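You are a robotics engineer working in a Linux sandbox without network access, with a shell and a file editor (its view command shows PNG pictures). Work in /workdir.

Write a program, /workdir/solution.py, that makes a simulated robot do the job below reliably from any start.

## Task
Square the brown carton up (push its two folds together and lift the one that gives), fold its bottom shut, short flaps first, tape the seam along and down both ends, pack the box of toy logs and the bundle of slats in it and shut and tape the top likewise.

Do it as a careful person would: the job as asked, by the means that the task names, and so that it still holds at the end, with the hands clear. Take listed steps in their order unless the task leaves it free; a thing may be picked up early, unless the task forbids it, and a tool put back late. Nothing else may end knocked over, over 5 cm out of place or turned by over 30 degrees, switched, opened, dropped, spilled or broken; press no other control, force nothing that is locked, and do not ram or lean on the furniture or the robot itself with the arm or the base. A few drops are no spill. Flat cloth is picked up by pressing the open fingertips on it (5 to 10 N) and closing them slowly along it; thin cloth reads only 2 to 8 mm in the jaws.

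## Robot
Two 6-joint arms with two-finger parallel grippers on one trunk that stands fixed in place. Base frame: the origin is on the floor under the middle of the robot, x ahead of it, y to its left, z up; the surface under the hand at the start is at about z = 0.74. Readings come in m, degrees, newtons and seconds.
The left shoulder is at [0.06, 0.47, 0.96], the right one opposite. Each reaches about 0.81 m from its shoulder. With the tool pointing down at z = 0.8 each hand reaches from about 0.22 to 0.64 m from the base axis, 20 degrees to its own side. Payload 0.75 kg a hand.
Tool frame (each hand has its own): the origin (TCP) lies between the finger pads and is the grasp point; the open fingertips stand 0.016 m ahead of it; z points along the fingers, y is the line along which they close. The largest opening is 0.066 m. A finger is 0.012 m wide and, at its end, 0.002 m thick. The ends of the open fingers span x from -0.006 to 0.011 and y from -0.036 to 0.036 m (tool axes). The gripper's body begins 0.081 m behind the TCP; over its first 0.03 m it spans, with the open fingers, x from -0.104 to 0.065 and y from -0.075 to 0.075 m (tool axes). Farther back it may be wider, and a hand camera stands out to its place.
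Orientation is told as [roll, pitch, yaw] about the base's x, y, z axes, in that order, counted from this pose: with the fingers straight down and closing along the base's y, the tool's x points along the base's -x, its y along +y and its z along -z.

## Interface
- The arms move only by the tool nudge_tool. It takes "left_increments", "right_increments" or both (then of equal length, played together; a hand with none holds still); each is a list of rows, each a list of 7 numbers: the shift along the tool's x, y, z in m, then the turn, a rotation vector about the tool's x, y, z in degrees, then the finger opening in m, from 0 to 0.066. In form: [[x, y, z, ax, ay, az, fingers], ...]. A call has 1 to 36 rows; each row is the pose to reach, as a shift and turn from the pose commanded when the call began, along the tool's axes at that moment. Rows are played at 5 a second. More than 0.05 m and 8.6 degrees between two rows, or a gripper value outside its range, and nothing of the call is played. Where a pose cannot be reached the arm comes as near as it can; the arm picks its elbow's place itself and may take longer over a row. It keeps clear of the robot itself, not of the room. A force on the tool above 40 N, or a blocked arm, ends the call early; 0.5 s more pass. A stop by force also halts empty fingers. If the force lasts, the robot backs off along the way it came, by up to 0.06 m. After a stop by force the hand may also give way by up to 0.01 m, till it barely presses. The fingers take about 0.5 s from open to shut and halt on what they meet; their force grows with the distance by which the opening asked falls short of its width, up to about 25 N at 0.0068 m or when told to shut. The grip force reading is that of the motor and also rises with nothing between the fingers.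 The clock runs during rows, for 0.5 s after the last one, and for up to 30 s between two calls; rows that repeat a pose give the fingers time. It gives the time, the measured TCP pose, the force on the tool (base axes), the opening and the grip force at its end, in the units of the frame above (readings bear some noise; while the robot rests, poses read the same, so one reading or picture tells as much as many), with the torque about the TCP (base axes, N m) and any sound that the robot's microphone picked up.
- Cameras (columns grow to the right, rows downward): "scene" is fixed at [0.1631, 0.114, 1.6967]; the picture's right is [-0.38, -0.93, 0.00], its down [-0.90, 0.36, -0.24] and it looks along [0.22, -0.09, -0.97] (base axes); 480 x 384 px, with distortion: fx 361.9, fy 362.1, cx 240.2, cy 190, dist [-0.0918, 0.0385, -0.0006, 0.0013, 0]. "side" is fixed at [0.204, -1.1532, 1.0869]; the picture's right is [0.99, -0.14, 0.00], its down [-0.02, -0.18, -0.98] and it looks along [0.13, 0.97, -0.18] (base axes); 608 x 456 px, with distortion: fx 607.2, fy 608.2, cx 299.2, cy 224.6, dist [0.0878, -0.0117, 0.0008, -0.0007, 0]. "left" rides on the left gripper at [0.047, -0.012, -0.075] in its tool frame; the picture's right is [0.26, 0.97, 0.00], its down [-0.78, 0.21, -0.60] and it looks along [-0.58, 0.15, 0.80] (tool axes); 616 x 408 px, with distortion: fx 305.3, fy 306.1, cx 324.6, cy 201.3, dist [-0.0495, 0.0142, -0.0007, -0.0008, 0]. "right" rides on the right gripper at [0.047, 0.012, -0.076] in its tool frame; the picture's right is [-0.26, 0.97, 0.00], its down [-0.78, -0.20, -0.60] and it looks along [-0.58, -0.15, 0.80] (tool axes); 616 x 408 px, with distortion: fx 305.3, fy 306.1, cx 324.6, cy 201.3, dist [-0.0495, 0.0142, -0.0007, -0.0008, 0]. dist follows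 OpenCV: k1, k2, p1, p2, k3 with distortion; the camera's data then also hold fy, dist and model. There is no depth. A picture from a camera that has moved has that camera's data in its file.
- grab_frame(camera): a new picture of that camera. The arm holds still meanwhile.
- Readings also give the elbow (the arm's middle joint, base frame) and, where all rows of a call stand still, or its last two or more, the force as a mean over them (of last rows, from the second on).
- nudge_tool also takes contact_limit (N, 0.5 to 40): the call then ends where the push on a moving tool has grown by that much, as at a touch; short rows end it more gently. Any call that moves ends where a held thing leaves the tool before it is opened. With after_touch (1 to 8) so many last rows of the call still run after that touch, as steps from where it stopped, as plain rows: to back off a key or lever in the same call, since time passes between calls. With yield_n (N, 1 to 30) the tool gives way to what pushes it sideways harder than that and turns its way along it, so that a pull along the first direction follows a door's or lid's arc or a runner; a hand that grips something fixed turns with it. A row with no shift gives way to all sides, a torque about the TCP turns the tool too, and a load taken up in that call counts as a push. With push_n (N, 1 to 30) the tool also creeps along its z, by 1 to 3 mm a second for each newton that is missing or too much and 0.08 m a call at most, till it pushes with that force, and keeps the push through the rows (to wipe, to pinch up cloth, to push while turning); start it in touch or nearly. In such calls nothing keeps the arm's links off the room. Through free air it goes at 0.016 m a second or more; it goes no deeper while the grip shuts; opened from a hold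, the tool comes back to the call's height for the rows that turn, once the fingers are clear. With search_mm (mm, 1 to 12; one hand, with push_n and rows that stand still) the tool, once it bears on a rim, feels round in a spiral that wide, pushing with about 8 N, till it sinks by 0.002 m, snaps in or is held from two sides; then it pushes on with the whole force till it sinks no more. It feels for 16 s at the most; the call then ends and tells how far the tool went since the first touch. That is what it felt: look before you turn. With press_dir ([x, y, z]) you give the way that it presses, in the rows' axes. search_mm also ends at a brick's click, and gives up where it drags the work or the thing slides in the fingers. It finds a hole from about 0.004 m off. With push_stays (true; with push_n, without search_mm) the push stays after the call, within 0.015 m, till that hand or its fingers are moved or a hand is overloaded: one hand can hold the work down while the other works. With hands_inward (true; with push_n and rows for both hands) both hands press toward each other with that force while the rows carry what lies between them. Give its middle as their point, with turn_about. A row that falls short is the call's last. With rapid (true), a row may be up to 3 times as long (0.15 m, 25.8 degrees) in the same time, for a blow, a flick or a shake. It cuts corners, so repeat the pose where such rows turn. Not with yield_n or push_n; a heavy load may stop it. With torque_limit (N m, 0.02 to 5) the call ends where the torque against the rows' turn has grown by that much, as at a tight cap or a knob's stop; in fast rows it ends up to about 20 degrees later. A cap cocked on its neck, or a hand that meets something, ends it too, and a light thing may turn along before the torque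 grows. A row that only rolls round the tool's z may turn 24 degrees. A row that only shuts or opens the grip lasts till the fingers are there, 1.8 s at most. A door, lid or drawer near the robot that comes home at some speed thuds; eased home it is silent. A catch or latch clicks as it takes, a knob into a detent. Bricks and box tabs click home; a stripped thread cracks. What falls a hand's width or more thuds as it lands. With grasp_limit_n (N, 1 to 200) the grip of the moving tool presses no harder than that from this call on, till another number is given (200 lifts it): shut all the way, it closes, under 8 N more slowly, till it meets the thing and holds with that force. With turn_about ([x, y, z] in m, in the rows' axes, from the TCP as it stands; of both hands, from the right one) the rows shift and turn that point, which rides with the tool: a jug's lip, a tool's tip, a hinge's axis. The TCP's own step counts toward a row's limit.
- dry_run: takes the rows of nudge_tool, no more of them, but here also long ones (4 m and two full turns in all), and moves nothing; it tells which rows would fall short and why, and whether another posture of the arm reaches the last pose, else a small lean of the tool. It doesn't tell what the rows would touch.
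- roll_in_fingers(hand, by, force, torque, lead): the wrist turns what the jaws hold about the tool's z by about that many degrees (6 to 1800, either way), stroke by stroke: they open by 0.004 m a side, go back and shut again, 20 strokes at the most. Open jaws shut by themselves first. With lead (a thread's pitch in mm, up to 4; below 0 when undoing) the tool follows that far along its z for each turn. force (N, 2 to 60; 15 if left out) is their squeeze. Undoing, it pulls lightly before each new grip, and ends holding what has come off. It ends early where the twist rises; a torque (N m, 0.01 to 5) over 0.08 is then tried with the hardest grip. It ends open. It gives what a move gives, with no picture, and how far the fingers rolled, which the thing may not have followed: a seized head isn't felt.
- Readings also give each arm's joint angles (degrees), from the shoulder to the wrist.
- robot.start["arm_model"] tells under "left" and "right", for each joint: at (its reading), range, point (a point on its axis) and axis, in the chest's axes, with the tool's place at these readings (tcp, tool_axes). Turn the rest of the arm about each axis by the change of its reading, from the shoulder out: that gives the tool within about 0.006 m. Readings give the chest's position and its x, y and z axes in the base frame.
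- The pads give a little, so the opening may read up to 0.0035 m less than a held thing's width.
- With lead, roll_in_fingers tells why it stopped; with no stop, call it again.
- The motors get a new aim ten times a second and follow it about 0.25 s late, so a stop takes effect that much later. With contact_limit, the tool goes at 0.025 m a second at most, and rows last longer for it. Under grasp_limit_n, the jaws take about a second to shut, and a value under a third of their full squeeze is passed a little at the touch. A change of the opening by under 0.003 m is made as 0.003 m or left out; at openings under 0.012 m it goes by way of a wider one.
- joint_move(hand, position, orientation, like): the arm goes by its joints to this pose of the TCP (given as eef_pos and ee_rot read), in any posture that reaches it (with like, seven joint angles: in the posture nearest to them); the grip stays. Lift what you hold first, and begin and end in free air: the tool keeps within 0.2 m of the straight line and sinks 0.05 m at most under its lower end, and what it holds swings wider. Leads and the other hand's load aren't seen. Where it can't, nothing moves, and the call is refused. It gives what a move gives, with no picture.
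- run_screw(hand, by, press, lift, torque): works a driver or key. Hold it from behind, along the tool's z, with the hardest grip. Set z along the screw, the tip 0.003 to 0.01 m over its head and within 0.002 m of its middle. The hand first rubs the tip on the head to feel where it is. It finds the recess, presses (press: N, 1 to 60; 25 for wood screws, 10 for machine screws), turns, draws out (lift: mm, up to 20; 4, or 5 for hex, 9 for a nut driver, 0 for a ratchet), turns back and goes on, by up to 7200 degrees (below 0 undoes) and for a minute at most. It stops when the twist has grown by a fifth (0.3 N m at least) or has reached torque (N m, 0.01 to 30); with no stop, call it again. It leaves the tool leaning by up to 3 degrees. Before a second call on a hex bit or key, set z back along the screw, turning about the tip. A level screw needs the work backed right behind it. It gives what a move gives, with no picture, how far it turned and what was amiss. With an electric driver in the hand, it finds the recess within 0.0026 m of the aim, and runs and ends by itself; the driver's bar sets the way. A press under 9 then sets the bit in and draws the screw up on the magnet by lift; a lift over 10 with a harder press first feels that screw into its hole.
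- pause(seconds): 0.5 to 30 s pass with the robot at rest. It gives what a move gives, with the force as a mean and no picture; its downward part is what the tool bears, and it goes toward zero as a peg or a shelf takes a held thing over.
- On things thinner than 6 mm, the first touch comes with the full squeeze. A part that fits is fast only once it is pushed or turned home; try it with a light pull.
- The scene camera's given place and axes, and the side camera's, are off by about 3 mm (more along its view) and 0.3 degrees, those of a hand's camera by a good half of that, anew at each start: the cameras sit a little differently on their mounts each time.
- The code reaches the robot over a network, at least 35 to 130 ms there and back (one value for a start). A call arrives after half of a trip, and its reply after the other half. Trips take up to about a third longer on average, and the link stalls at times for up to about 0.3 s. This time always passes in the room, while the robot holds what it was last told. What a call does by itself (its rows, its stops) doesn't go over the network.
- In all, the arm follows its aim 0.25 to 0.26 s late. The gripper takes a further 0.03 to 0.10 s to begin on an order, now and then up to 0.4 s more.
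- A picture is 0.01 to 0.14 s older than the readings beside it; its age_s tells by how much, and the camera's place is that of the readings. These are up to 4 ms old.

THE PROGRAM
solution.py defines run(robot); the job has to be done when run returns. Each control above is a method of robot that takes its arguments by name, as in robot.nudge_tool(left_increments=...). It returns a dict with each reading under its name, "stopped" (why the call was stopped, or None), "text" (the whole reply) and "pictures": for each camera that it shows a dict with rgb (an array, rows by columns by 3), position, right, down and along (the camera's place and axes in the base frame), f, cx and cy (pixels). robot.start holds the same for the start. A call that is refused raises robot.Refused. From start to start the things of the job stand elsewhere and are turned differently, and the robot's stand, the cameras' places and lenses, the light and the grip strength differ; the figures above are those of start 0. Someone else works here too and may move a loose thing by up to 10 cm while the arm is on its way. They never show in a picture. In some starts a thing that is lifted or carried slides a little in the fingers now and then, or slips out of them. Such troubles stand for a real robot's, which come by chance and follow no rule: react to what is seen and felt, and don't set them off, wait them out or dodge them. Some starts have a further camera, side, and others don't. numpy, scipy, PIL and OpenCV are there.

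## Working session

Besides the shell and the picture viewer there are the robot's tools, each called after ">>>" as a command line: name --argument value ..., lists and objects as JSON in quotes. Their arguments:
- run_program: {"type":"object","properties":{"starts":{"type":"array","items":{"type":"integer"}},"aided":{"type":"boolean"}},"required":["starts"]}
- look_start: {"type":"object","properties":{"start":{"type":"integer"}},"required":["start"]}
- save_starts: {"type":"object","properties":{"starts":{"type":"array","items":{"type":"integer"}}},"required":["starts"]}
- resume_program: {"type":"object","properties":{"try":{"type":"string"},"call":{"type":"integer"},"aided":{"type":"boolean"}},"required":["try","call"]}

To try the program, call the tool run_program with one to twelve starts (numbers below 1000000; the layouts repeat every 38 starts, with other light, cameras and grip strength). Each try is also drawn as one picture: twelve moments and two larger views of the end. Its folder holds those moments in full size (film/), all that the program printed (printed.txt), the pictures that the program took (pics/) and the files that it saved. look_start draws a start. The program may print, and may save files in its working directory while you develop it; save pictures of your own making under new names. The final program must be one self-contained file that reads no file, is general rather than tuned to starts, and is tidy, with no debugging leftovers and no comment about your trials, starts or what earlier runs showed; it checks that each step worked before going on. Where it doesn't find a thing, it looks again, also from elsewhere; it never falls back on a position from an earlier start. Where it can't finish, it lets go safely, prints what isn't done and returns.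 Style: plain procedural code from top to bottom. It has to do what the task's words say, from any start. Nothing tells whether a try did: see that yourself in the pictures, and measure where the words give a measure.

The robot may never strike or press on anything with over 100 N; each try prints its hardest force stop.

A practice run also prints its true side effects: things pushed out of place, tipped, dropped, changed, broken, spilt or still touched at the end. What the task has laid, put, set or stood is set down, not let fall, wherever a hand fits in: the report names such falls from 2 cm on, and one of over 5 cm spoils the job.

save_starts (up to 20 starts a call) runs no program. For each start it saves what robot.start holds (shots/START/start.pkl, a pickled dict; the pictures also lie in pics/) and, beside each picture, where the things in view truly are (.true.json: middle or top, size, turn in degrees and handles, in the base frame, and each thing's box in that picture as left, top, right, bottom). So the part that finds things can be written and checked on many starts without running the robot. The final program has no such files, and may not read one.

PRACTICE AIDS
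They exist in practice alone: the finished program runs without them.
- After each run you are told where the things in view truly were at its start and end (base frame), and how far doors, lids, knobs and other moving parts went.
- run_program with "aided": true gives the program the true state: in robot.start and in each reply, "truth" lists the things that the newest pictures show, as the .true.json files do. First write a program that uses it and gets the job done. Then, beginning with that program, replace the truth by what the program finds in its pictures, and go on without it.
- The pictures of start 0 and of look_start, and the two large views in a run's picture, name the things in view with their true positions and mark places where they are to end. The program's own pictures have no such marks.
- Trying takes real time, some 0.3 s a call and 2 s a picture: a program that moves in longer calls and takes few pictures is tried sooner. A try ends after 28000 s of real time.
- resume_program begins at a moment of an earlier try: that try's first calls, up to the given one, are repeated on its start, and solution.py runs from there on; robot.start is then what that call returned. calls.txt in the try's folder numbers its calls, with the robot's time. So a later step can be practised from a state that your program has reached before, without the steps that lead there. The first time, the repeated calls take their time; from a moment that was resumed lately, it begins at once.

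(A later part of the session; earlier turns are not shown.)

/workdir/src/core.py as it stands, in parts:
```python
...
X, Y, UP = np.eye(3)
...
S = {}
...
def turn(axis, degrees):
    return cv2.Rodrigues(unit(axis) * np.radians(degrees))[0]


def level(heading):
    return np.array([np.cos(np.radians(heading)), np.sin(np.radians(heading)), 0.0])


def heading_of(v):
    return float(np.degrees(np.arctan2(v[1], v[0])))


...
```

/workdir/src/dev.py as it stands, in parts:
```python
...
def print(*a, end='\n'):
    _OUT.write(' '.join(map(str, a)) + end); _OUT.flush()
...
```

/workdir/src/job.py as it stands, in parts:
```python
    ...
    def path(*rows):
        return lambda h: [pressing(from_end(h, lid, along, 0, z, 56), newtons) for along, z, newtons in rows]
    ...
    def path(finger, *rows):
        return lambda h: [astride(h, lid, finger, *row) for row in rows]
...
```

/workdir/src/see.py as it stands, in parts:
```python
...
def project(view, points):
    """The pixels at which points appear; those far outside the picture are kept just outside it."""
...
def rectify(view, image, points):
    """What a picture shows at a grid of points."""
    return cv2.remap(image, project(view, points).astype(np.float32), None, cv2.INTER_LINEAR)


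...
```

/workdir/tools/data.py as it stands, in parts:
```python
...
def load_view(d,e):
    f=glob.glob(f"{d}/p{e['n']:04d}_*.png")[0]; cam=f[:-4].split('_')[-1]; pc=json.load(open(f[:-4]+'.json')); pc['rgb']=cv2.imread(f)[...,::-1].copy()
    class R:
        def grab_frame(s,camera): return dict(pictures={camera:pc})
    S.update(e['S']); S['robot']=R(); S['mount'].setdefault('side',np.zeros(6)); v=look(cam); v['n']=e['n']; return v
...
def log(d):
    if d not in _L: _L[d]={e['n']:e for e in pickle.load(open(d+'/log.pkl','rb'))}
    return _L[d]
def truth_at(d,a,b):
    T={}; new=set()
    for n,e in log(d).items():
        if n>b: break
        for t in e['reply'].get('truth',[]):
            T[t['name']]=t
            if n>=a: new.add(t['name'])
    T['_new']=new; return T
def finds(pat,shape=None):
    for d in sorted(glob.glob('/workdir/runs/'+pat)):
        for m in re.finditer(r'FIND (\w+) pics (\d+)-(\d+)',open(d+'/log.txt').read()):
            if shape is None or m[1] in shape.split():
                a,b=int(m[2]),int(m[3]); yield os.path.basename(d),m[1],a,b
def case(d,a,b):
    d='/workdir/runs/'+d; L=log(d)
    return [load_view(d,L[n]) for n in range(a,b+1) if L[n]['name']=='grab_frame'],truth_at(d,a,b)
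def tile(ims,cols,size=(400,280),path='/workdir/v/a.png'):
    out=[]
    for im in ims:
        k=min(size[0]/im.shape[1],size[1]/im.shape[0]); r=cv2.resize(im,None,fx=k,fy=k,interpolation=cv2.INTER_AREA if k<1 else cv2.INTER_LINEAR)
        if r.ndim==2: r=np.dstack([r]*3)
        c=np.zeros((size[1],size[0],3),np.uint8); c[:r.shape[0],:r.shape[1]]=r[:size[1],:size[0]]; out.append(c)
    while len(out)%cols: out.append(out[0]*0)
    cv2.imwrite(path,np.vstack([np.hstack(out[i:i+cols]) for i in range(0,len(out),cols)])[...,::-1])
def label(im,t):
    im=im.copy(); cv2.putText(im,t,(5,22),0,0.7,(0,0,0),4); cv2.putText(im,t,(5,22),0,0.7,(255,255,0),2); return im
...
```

View /workdir/v/a.png

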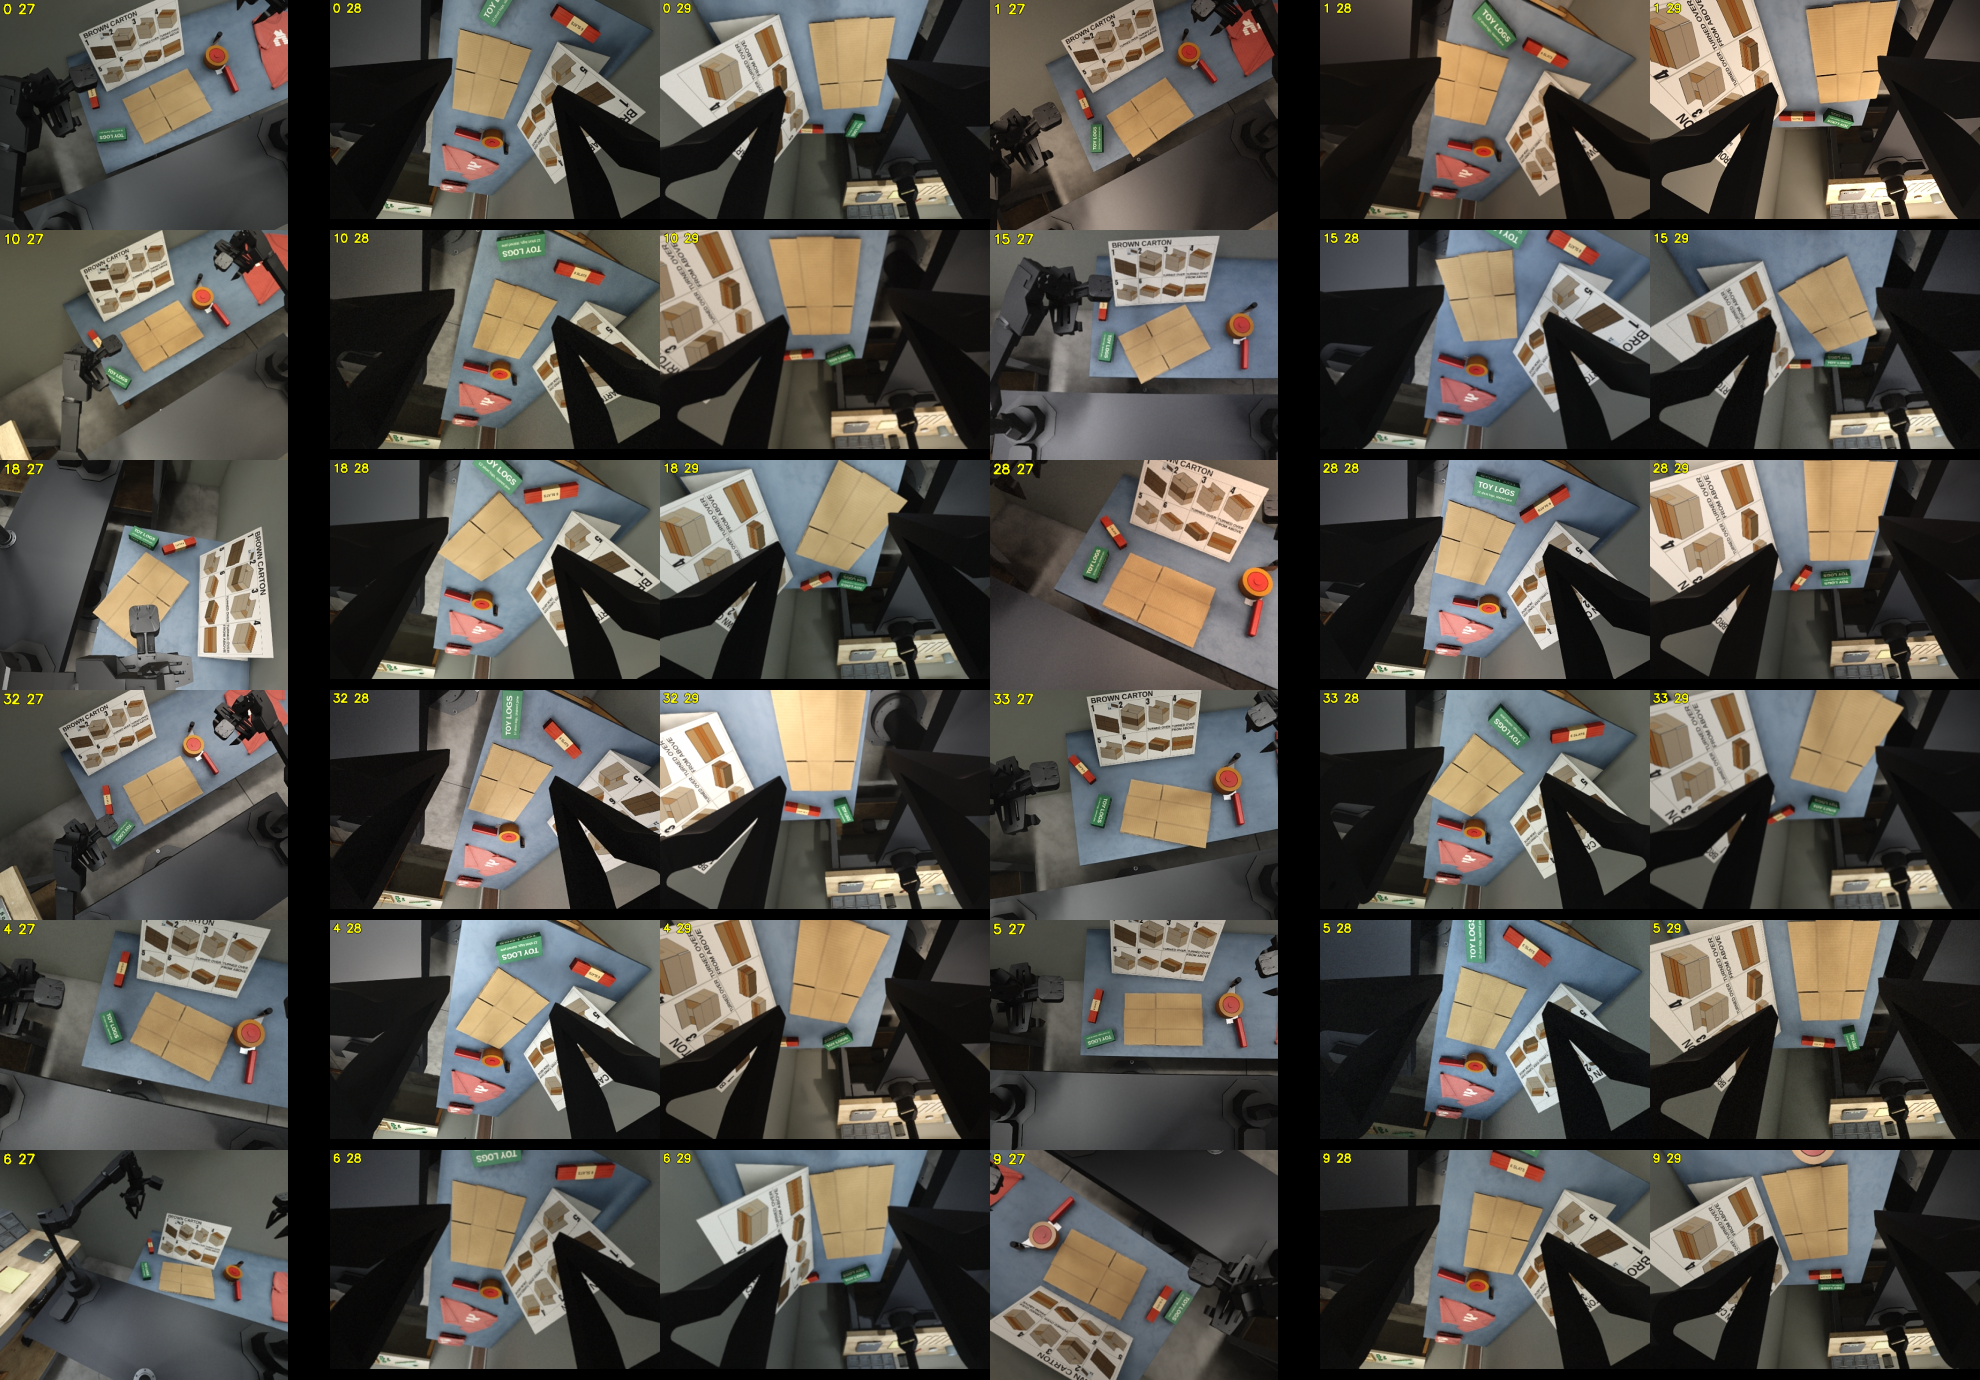

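```bash
cd /workdir && cat > tools/col.py <<'E'
import sys; sys.path.insert(0,'tools')
from data import *
def samp(v,P):
    px=project(v,np.array(P)); h,w=v['rgb'].shape[:2]; ok=(px[:,0]>1)&(px[:,0]<w-2)&(px[:,1]>1)&(px[:,1]<h-2)
    return v['rgb'][px[ok,1].round().astype(int),px[ok,0].round().astype(int)].astype(float)
def chroma(c): c=c+4; return np.stack([np.log(c[...,0]/c[...,2]),np.log(c[...,1]/np.sqrt(c[...,0]*c[...,2]))],-1)
def grid(c,yaw,a,b,z): return [np.array([c[0],c[1],z])+level(yaw)*u+level(yaw+90)*w for u in np.linspace(*a,9) for w in np.linspace(*b,5)]
seen=set(); plot=np.full((700,1300,3),255,np.uint8)
P=lambda u:(int(350+u[0]*300),int(350-u[1]*300))
for k in np.arange(-1,3.1,.5): cv2.line(plot,P((k,-2)),P((k,2)),(220,)*3); cv2.line(plot,P((-2,k-1)),P((4,k-1)),(220,)*3)
cv2.line(plot,P((0,-2)),P((0,2)),(0,)*3); cv2.line(plot,P((-2,0)),P((4,0)),(0,)*3)
COL=dict(card=(200,150,0),shade=(90,50,0),table=(0,0,255),logs=(0,160,0),slats=(255,0,0),handle=(255,0,255),roll=(255,128,0),floor=(128,128,128),tape=(0,200,200))
for d,s,a,b in finds('067_*','flat standing sealed'):
    if (d,s) in seen and s!='sealed': continue
    seen.add((d,s)); V,T=case(d,a,b)
    for v in V:
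        C={}
        if s=='flat':
            t=T['brown carton']; C['card']=grid(t['centre'],t['yaw']%180,(-.22,.08),(-.09,.09),.748)
            C['table']=grid([.4,-.33],0,(-.08,.1),(-.01,.01),.74)+grid([.5,.1],0,(-.08,.1),(-.01,.01),.74)
            t=T['box of toy logs']; C['logs']=grid(t['centre'],t['yaw'],(-.055,.055),(-.02,.02),.782)
            t=T['bundle of slats']; C['slats']=grid(t['centre'],t['yaw'],(.04,.065),(-.01,.01),.77)+grid(t['centre'],t['yaw'],(-.065,-.04),(-.01,.01),.77)
            t=T['red tape gun']; C['handle']=grid(t['handles'][0],t['yaw'],(-.04,.04),(-.005,.005),.775)
            C['roll']=[np.array(t['handles'][0])+turn(UP,t['yaw'])@[.128,.025,.024]+level(q)*.045 for q in range(0,360,15)]
            C['floor']=grid([.2,-.1],0,(-.01,.0),(-.2,.2),.74)
        elif s=='standing':
            C['shade']=[np.array(t['centre']) for n,t in T.items() if n.endswith('wall') and n in T['_new']]
        elif b-a==2:
            w=[T.get('brown carton %s wall'%q) for q in ('left','right')]
            l,r=np.array(w[0]['centre']),np.array(w[1]['centre']); C['tape']=grid((l+r)/2,heading_of(l-r),(-.08,.08),(-.01,.01),.904)
        o=''
        for k,p in C.items():
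            c=samp(v,p) if len(p) else []
            if len(c)>2:
                m=np.median(c,0); u=chroma(m)
                if m.max()>25: cv2.circle(plot,P(u),4,COL[k],-1 if m.max()<250 else 1)
                o+=f' {k}{m.astype(int)}'
        if d in('067_start32','067_start1','067_start9'): print(d[9:],s,v['camera'],o)
cv2.imwrite('v/a.png',plot[...,::-1])
E
python3 tools/col.py
```

```text
1 flat scene  card[182 139  87] table[95 95 95] logs[ 88 118  86] slats[138  51  38] handle[87 17 14] roll[154  57  33] floor[49 42 35]
1 flat left  card[214 163 102] table[145 116 106] logs[ 92 136  89] slats[114  46  26] handle[109  19  15] roll[169  51  27] floor[23 19 15]
1 flat right  card[223 171 111] table[63 48 33] logs[104 154 100] slats[183  76  64] floor[39 33 28]
32 flat scene  card[186 152 104] table[ 98 111 110] logs[ 77 125  91] slats[168  54  37] handle[158  59  53] roll[228 166  82] floor[124 117 109]
32 flat left  card[210 175 125] table[130 140 134] logs[ 99 150 114] slats[200  70  46] handle[110  20  18] roll[244 179  78] floor[24 22 19]
32 flat right  card[239 199 143] table[110 120 133] logs[ 81 154 106] slats[224  80  55] floor[29 28 25]
32 standing scene  shade[69 50 32]
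32 standing left  shade[62 44 26]
32 standing right  shade[118  90  54]
32 sealed scene 
32 sealed right 
32 sealed scene  tape[245 231 214]
32 sealed left  tape[233 164  51]
32 sealed right  tape[255 207 101]
32 sealed scene  tape[247 236 223]
32 sealed left 
32 sealed right  tape[255 212 138]
9 flat scene  card[153 119  78] table[ 90  98 107] logs[ 83 117  89] slats[153  47  32] handle[180  78  72] roll[187 147 115] floor[17 16 15]
9 flat left  card[183 150  99] table[ 99 112 123] slats[178  60  39] handle[146  46  39] roll[182 114  33] floor[21 19 17]
9 flat right  card[179 145  97] table[ 94 106 119] logs[ 73 124  86] slats[172  58  39] roll[207 171 139] floor[19 17 15]
9 standing scene  shade[78 58 36]
9 standing left  shade[72 55 29]
9 standing right  shade[60 40 23]
9 sealed scene 
9 sealed right 
9 sealed scene  tape[191 141  88]
9 sealed left  tape[205 139  39]
9 sealed right  tape[203 149  80]
9 sealed scene  tape[193 144  90]
9 sealed left 
9 sealed right  tape[236 184 119]
```

View /workdir/v/a.png

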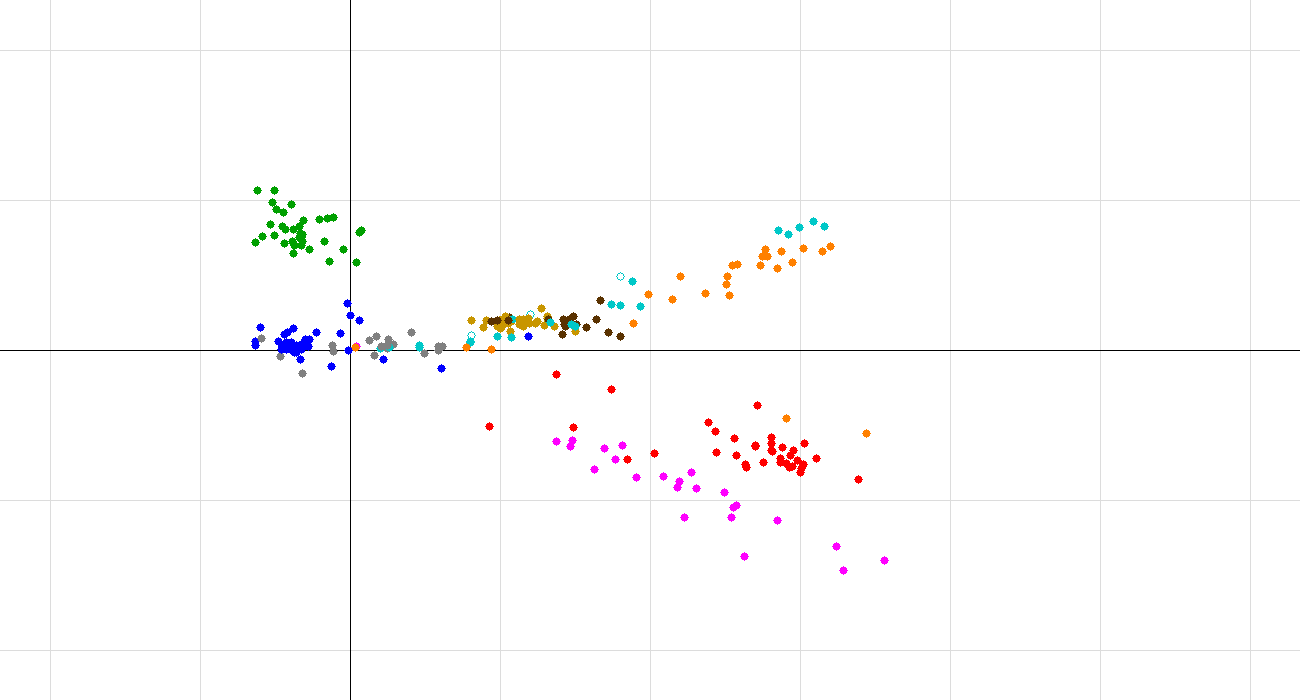

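```bash
cd /workdir && sed -n 76,126p runs/067_start32/log.txt | cut -c1-170; python3 - <<'E'
import sys; sys.path.insert(0,'tools')
from data import *
ims=[]
for st in (32,9,18):
    d=f'/workdir/runs/067_start{st}'; L=log(d)
    a=[x[2] for x in finds(f'067_start{st}','sealed')]
    for n in range(a[0]+2,a[1]):
        if L[n]['name']=='grab_frame':
            v=load_view(d,L[n])
            if v['camera']=='right': ims.append(label(v['rgb'],f'{st} {n}'))
tile(ims,5,(400,265))
E
```

```text
#88 t158 | r [513 -307 1000] e[-2 -2 0] a0.3 F[-17 -2 -4] w63.7
#89 t160 | r [460 -360 1147] e[0 0 -3] a0.6 F[8 2 4] w63.7
  FIND sealed pics 90-91
     ft=5 lw=92 | C[ 388 -148  856] y134
#92 t161 | r [459 -361 1149] e[-1 -1 -1] a0.2 F[13 3 8] w63.7
#93 t164 | r [504 -443 938] e[0 -1 0] a0.2 F[2 1 4] w63.7
#96 t165 | r [504 -444 937] e[0 -2 -1] a0.3 F[1 1 4] w63.7
#97 t168 | r [506 -431 759] e[0 -1 1] a0.7 F[-5 -1 5] w63.7
#98 t170 | r [507 -430 759] e[1 -1 1] a0.2 F[-4 -1 4] w21.6
#99 t175 | r [503 -441 1038] e[-1 1 0] a0.4 F[2  1 -11] w21.6
#100 t176 | r [479 -470 1165] e[1 0 0] a0.6 F[0 0 -9] w21.6
#101 t180 | r [477 -471 1169] e[-1 -1 4] a0.6 F[6 0 -2] w21.6
#102 t183 | r [596 -349 1124] e[0 0 -3] a0.2 F[-17  0 -11] w21.6
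  gun pry -0.1 piv 2.5 [ 34   1 -10]
#105 t186 | r [613 -369 969] e[-1 0 -2] a0.5 F[3 0 -1] w21.6
  pic 106 roller [-146    0  -44] read [-146   -1  -43] lean -48 pry -0 piv -1 bt=-1 lw=92 | C[ 388 -149  856] y134
  gun pry -0.2 piv -0.6 [ 34  -1 -10]
#109 t188 | r [592 -349 975] e[4 -8 3] a1.8 F[18 -5 -5] w21.7 heard: rip
  pic 110 roller [-120   -1  -44] read [-119    0  -41] lean -45 pry 1 piv -0 bt=-1 lw=92 | C[ 388 -149  856] y134
#111 t193 | r [568 -320 1067] e[0 1 2] a0.4 F[11 0 -4] w21.7
  pic 112 roller [-113   -2   14] read [-108    2   19] lean -32 pry 2 piv 1 bt=-1 lw=92 | C[ 387 -149  856] y134
#113 t201 | r [455 -205 1107] e[-1 -1 15] a2.3 F[9 3 6] w21.6 heard: snap, rip, rip, rip
#114 t202 | r [445 -194 1106] e[-1 -1 15] a2.2 F[10 3 7] w21.6 heard: rip
  pic 115 roller [ 0 -4 14] read [-3  7 13] lean -11 pry -0 piv 3 bt=-1 lw=92 | C[ 387 -149  856] y134
#116 t208 | l [406 -79 961] e[1 1 0] a0.3 F[-11 10 -2] w0.0
#117 t210 | l [406 -82 924] e[2 -3 23] a2.2 F[-1 3 17] w0.0
#118 t214 | r [379 -125 1105] e[-1 -1 14] a2.2 F[7 4 6] w21.6 heard: rip, rip, rip
  pic 119 roller [97 -2 14] read [93  6 13] lean -12 pry -1 piv 2 bt=-1 lw=92 | C[ 390 -151  856] y134
#120 t222 | r [263  -3 1078] e[-1 0 -2] a0.6 F[0 -11 -8] w21.6
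#121 t227 | r [200  62 1017] e[-1 -1 -1] a0.8 F[2 -15 -4] w21.7
  pic 122 roller [125  -9  -8] read [117   0  -2] lean 63 pry -1 piv 2 lw=92 | C[ 390 -151  856] y134
  gun pry -1.3 piv 1.8 [ 38   4 -13]
#125 t230 | r [204 57 972] e[-4 1 -2] a1.2 F[-3 2 0] w21.7
  pic 126 roller [121 -10 -56] read [111   0 -48] lean 62 pry -2 piv 2 lw=92 | C[ 391 -151  856] y134
#127 t234 | r [207 53 974] e[-5 3 -1] a1.5 F[-4 6 0] w22.0
  pic 128 roller [120 -14 -61] read [107   1 -48] lean 60 pry -4 piv 4 lw=92 | C[ 391 -152  856] y134
#129 t240 | r [271 -12 1051] e[-1 0 1] a0.8 F[0 13 -4] w22.0 heard: snap
  pic 130 roller [129 -13 -47] read [110   1 -42] lean 25 pry -4 piv 4 lw=92 | C[ 391 -152  856] y134
#131 t243 | r [285 -27 1156] e[0 -2 1] a0.1 F[0 1 -9] w22.0
  pic 132 roller [156 -16  51] read [139  -1  51] lean 11 pry -4 piv 4 lw=92 | C[ 391 -152  856] y134
#133 t248 | r [582 -335 1168] e[0 1 -1] a0.2 F[-11  0 -9] w21.8
#134 t252 | l [267 -22 1041] e[0 0 -1] a0.1 F[4 -9 1] w66.0
#135 t258 | r [502 -441 1039] e[0 1 0] a0.5 F[11 3 -4] w21.7
  gun pry -1.6 piv 0.3 [ 35  -4 -12]
#138 t259 | r [500 -448 1035] e[0 0 -1] a0.2 F[-8 -2 -6] w21.7
#139 t263 | r [503 -436 795] e[-2 0 -2] a0.4 F[-4 1 1] w21.7
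#140 t265 | r [504 -437 758] e[-1 -1 0] a0.2 F[-6 -1 4] w21.7
#141 t268 | r [500 -447 937] e[0 1 0] a0.2 F[1 -1 -6] w65.5
#142 t271 | r [460 -361 1149] e[0 -1 -1] a0.5 F[-11 -2 -9] w65.5
#143 t273 | l [362 218 1179] e[2 -2 -1] a0.2 F[-8 6 -8] w66.0
  FIND sealed pics 144-146 gun[ 565 -423  769   -5    0]
```

View /workdir/v/a.png

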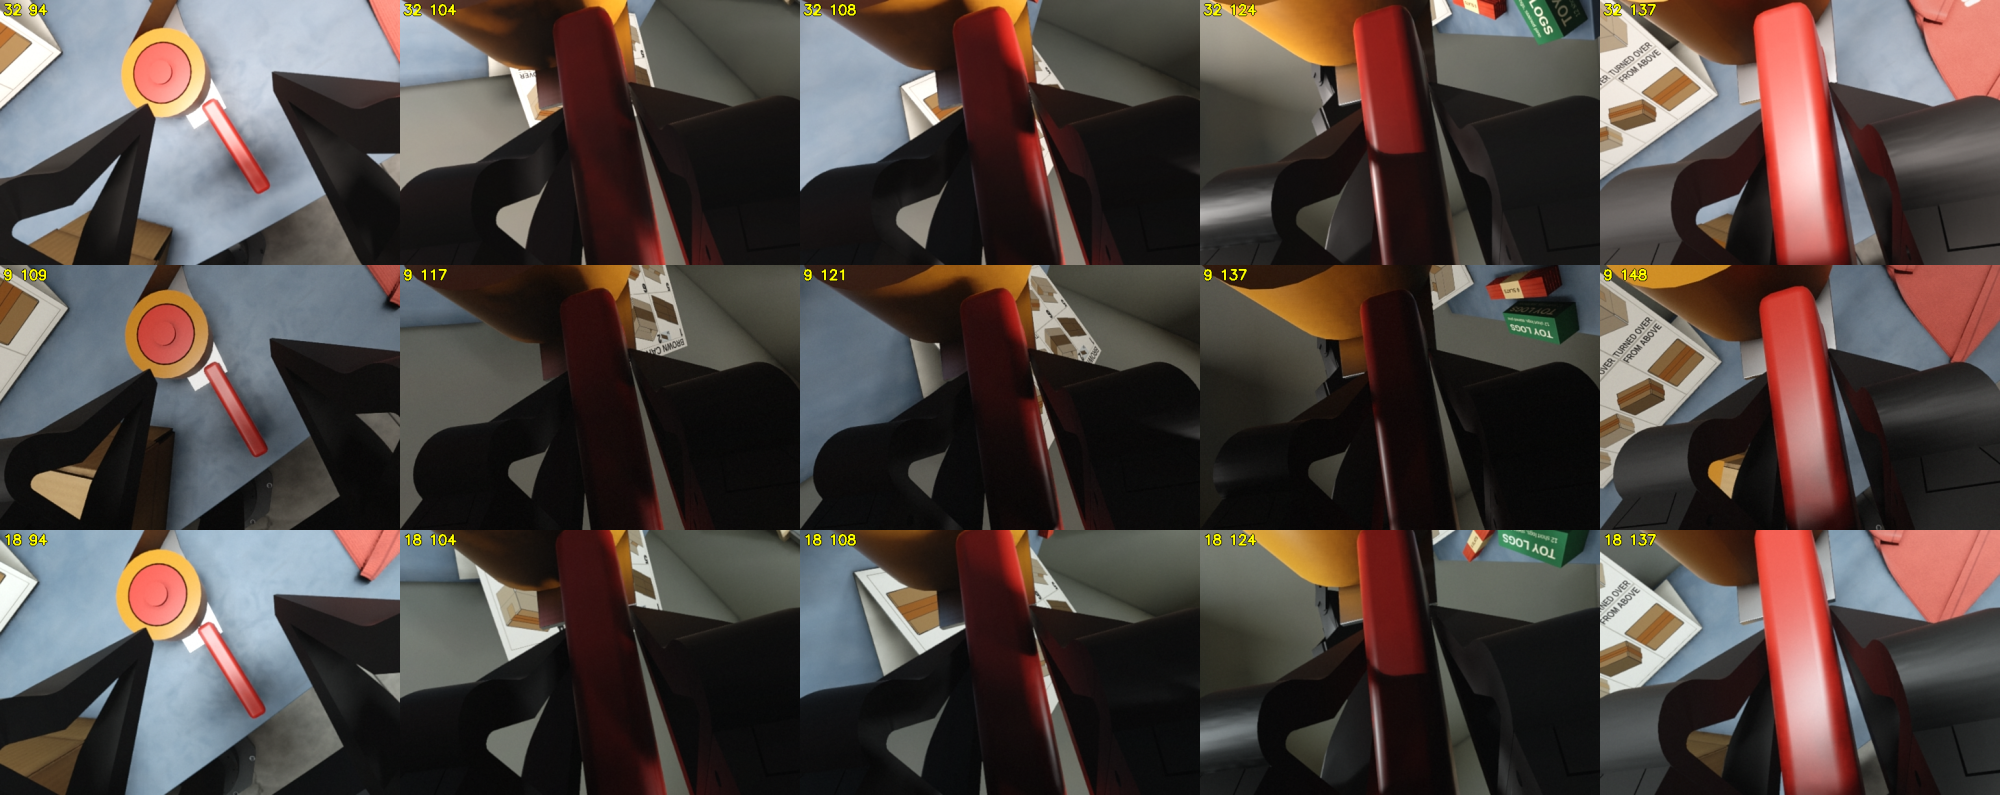

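```bash
cd /workdir && python3 - <<'E'
import sys; sys.path.insert(0,'tools')
from data import *
ims=[]
for st in (32,9,18,33,4):
    d=f'/workdir/runs/067_start{st}'; L=log(d)
    a=[x[2] for x in finds(f'067_start{st}','sealed')]
    for n in range(a[0]+2,a[1]):
        if L[n]['name']=='grab_frame':
            v=load_view(d,L[n])
            if v['camera']=='right':
                p=S['at']['right'][0]
                m=n-1 if L[n-1]['name']=='grab_frame' else n+1
                v=load_view(d,L[m]); c=project(v,p+UP*-0.05).astype(int); r=int(v['lens'][0,0]*0.33)
                im=np.pad(v['rgb'],((400,400),(400,400),(0,0)))[c[1]+400-r:c[1]+400+r,c[0]+400-r:c[0]+400+r]
                ims.append(label(cv2.resize(im,(300,300)),f'{st} {m}'))
tile(ims,5,(300,300))
E
```

```text
(no output)
```

View /workdir/v/a.png

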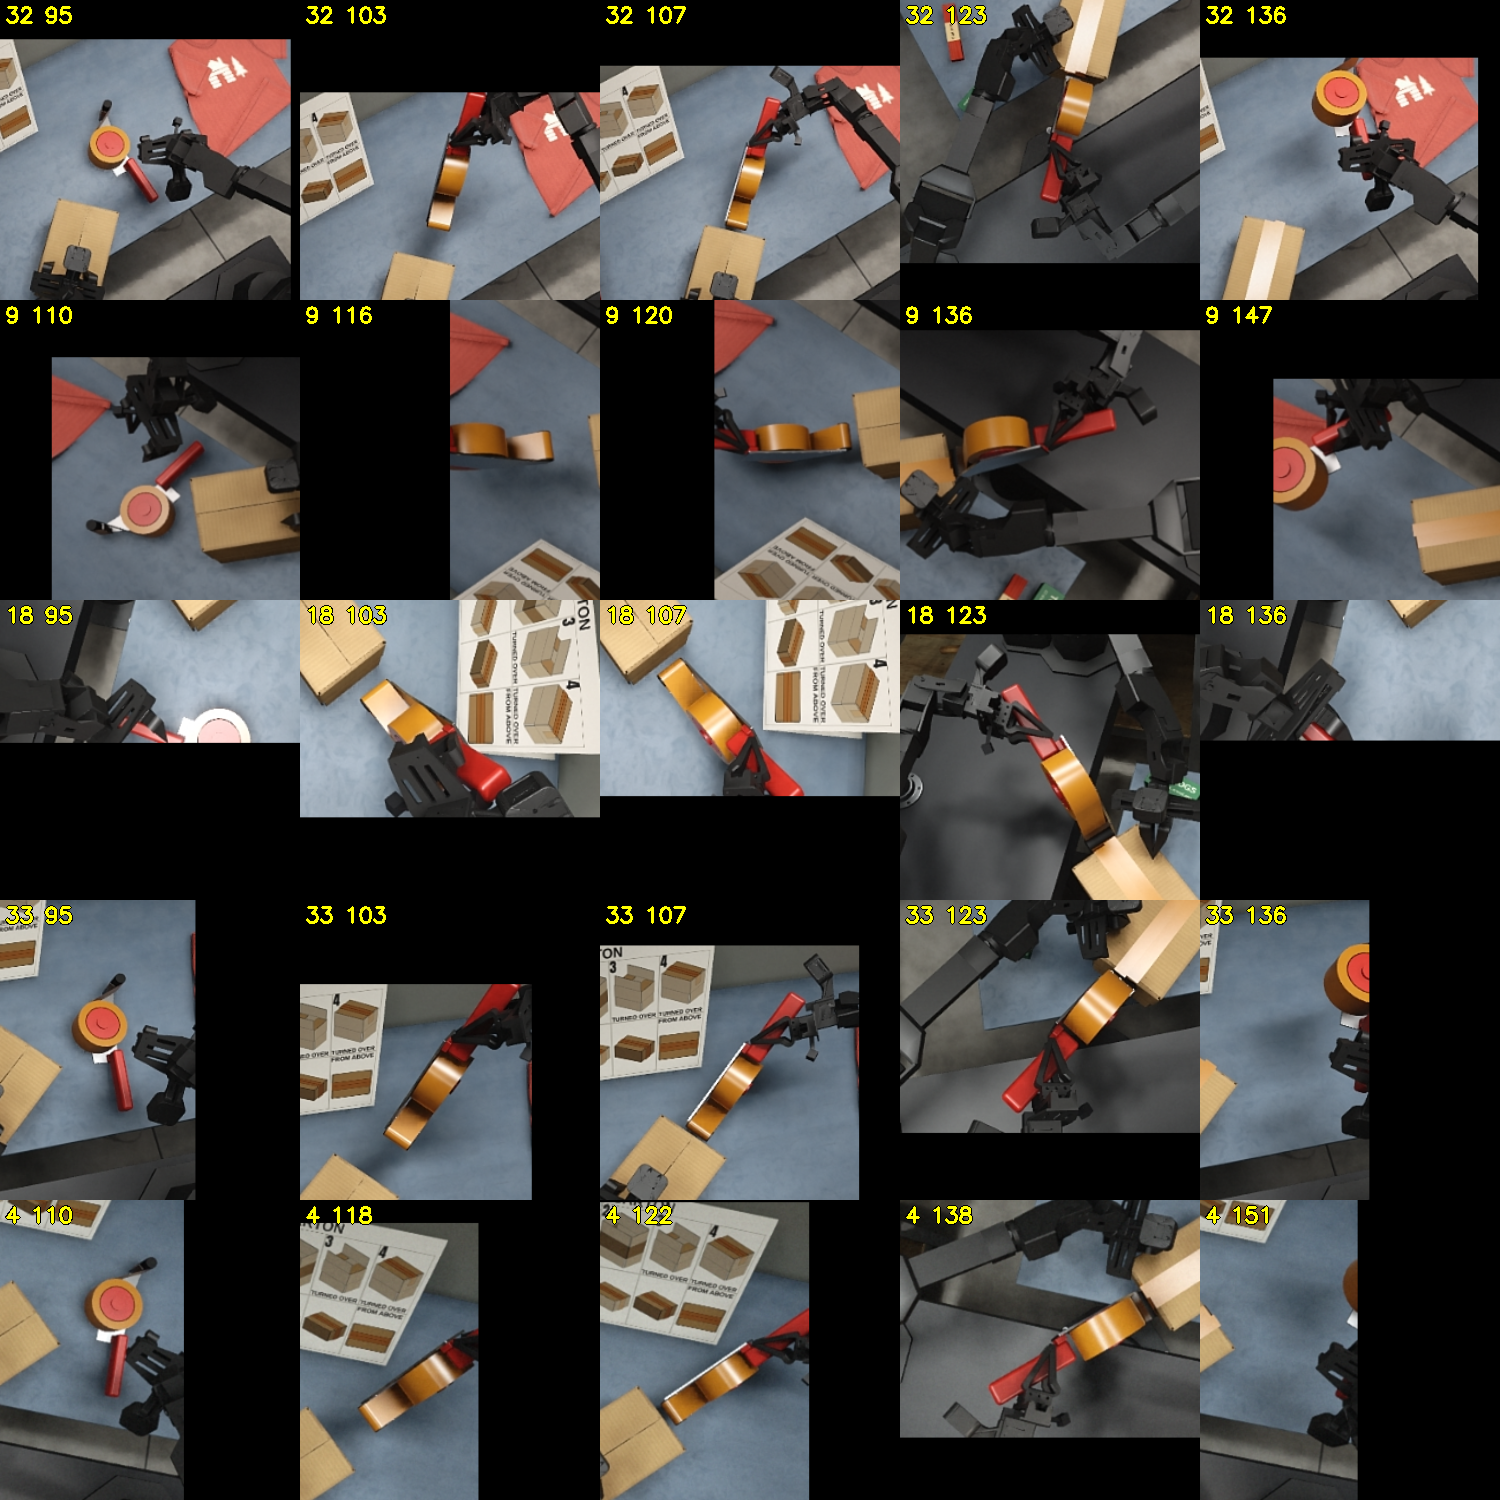

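```bash
cd /workdir && grep -n -B4 -A6 "been moved" runs/067_start18/log.txt | cut -c1-150 | head -50; for d in runs/067_*; do echo $d; grep -n -E "(logs|slats|gun)\[" $d/log.txt | cut -c1-150 | head -8; done | head -90
```

```text
148-#167 t324 | l [344 70 999] e[-1 1 -1] a0.3 F[1 -1 4] w0.0
149-#168 t326 | r [390 -249 1001] e[1 0 2] a0.3 F[0 0 3] w0.0
150-  FIND open pics 169-171
151-     bt=1 ft=1 lw=92 | C[356 -90 787] y118
152:!!  the carton has been moved
153-#172 t327 | l [344  69 1048] e[-1 0 -1] a0.1 F[1 1 -6] w0.0
154-#173 t328 | r [389 -248 1048] e[1 1 -2] a0.3 F[1 1 -4] w0.0
155-#174 t330 | l [359 220 1181] e[-1 0 1] a0.3 F[-7 5 -8] w65.9
156-#175 t331 | r [459 -360 1148] e[-1 0 -2] a0.2 F[-11 -2 -7] w65.9
157-  FIND open pics 176-178
158-     bt=1 ft=1
--
160-#179 t334 | l [345  67 1000] e[0 -2 0] a0.1 F[1 -2 4] w0.0
161-#180 t336 | r [389 -249 1001] e[0 0 1] a0.3 F[1 0 3] w0.0
162-  FIND open pics 181-183
163-     bt=1 ft=1 lw=92 | C[356 -90 787] y118
164:!!  the carton has been moved
165-#184 t337 | l [343  66 1051] e[-2 -3 1] a0.4 F[0 0 -5] w0.0
166-#185 t338 | r [389 -247 1049] e[0 1 0] a0.2 F[0 2 -5] w0.0
167-#186 t340 | l [361 221 1179] e[1 1 -1] a0.4 F[-8 6 -9] w65.9
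168-#187 t342 | r [459 -361 1150] e[-1 -1 0] a0.2 F[-11 -2 -8] w65.9
169-  FIND open pics 188-190
170-     bt=1 ft=1
--
172-#191 t345 | l [345  69 1001] e[0 0 1] a0.3 F[1 0 5] w0.0
173-#192 t346 | r [389 -250 1002] e[0 -1 2] a0.2 F[1 0 5] w0.0
174-  FIND open pics 193-195
175-     bt=1 ft=1 lw=92 | C[356 -90 787] y118
176:!!  the carton has been moved
177-Traceback (most recent call last):
178-  File "solution.py", line 994, in run
179-    start(); experiment()
180-             ~~~~~~~~~~^^
181-  File "solution.py", line 1090, in experiment
182-    box=step(splay_flaps,box)
--
186-  File "solution.py", line 848, in splay_flaps
187-    get_ready("open", box, lambda h: [from_end(h, lid, 150, -SIDE[h] * 50, 150, 0, 56), pose(h, -20, 110), pose(h, 45)])
188-    ~~~~~~~~~^^^^^^^^^^^^^^^^^^^^^^^^^^^^^^^^^^^^^^^^^^^^^^^^^^^^^^^^^^^^^^^^^^^^^^^^^^^^^^^^^^^^^^^^^^^^^^^^^^^^^^^^^^^
189-  File "solution.py", line 536, in get_ready
190:    raise Unfinished("the carton has been moved")
191:<run_path>.Unfinished: the carton has been moved
192-
runs/067_start0
16:    logs[342 185 761  74   0] slats[563 203 755 174   0] gun[ 469 -409  769   -5    0] leaflet[663 -61 873 -84   0]
runs/067_start1
16:    logs[373 138 761 -25   0] slats[550 123 755  -3   0] gun[ 507 -455  769    5    0] leaflet[ 702 -135  873  -85    0]
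runs/067_start10
16:    logs[ 408  164  761 -151    0] slats[603 158 755   6   0] gun[ 506 -414  769    0    0]
runs/067_start15
16:    logs[375 195 761 173   0] slats[575 217 755 176   0] gun[ 438 -400  769   -7    0] leaflet[685 -37 873 -85   0]
runs/067_start18
16:    logs[351 155 761 -19   0] slats[ 510  150  755 -150    0] gun[ 426 -445  769   -7    0] leaflet[722 -76 873 -85   0]
runs/067_start28
16:    logs[391 114 761   5   0] slats[ 544  119  755 -123    0] gun[ 523 -456  769    3    0] leaflet[ 713 -127  873  -90    0]
runs/067_start32
16:    logs[397 136 761 109   0] slats[575 123 755 -20   0] gun[ 563 -412  769   -1    0]
126:  FIND sealed pics 144-146 gun[ 565 -423  769   -5    0]
172:  FIND splayed pics 198-200 logs[ 374 -106  768  116    0]
186:  FIND splayed pics 218-220 slats[ 375 -108  804  -63    0]
203:  FIND splayed pics 236-238 logs[ 408 -161  768  134    0] slats[ 409 -162  804  -45    0]
runs/067_start33
16:    logs[444 103 761 157   0] slats[643 160 755  32   0] gun[ 443 -438  769   -6    0] leaflet[ 739 -130  873  -91    0]
166:    logs[458 127 761 159   0]
178:  FIND splayed pics 206-208 logs[ 374 -104  768  115    0]
186:    slats[545 170 755  32   0]
198:  FIND splayed pics 234-236 slats[ 378 -109  804  -65    0]
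215:  FIND splayed pics 252-254 logs[ 374 -154  768  134    0] slats[ 379 -158  804  -45    0]
241:  FIND shut pics 279-280 logs[ 369 -154  768  133    0] slats[ 374 -158  804  -47    0]
287:  FIND shut pics 331-333 logs[371 -61 768 104   0] slats[373 -66 804 -77   0]
runs/067_start4
16:    logs[ 419  133  761 -147    0] slats[667 146 755 178   0] gun[ 462 -408  769   -1    0] leaflet[ 741 -130  873  -90    0]
47:  FIND lying pics 60-62 logs[ 510  145  761 -153    0]
185:  FIND splayed pics 213-215 logs[ 372 -105  768  115    0]
193:    slats[579 139 755 179   0]
205:  FIND splayed pics 241-243 slats[ 374 -108  804  116    0]
runs/067_start5
16:    logs[320 132 761 108   0] slats[465 156 755 -12   0] gun[ 442 -448  769   11    0] leaflet[ 705 -124  873  -94    0]
runs/067_start6
16:    logs[ 338  179  761 -152    0] slats[ 580  220  755 -156    0] gun[ 464 -397  769   -1    0] leaflet[616 -67 873 -92   0]
runs/067_start9
16:    logs[404 237 761   0   0] slats[434 170 755   3   0] gun[ 435 -359  769   -8    0] leaflet[715 -38 873 -84   0]
```

```bash
cd /workdir && python3 - <<'E'
import sys; sys.path.insert(0,'tools')
from data import *
ims=[]
def ortho(v,c,yaw,z,xr,yr,k=3):
    u,w=np.meshgrid(np.arange(xr[0],xr[1],1/k),np.arange(yr[1],yr[0],-1/k))
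    P=np.array([c[0],c[1],z])+(u[...,None]*level(yaw)+w[...,None]*level(yaw+90))/1000
    im=rectify(v,v['rgb'],P)
    for x in range(xr[0],xr[1],20): cv2.line(im,((x-xr[0])*k,0),((x-xr[0])*k,12),(255,255,0)); cv2.putText(im,str(x),((x-xr[0])*k,24),0,.35,(0,0,0))
    for y in range(yr[0],yr[1],20): cv2.line(im,(0,(yr[1]-y)*k),(12,(yr[1]-y)*k),(255,255,0)); cv2.putText(im,str(y),(14,(yr[1]-y)*k),0,.35,(0,0,0))
    return im
d='/workdir/runs/067_start18'; L=log(d); v=load_view(d,L[94]); t=truth_at(d,90,95)['red tape gun']
ims+=[ortho(v,t['handles'][0],t['yaw'],z,(-80,280),(-80,100),2) for z in (.793,.783)]
d='/workdir/runs/067_start28'; L=log(d); v=load_view(d,L[27]); T=truth_at(d,27,29); t=T['red tape gun']
ims+=[ortho(v,t['handles'][0],t['yaw'],z,(-80,280),(-80,100),2) for z in (.793,)]
v=load_view(d,L[28]); ims+=[ortho(v,t['handles'][0],t['yaw'],z,(-80,280),(-80,100),2) for z in (.769,)]
t=T['bundle of slats']; ims+=[ortho(v,t['centre'],t['yaw'],.77,(-120,120),(-60,60),3)]
t=T['box of toy logs']; ims+=[ortho(v,t['centre'],t['yaw'],.782,(-120,120),(-60,60),3)]
tile(ims,2,(720,360))
E
```

```text
(no output)
```

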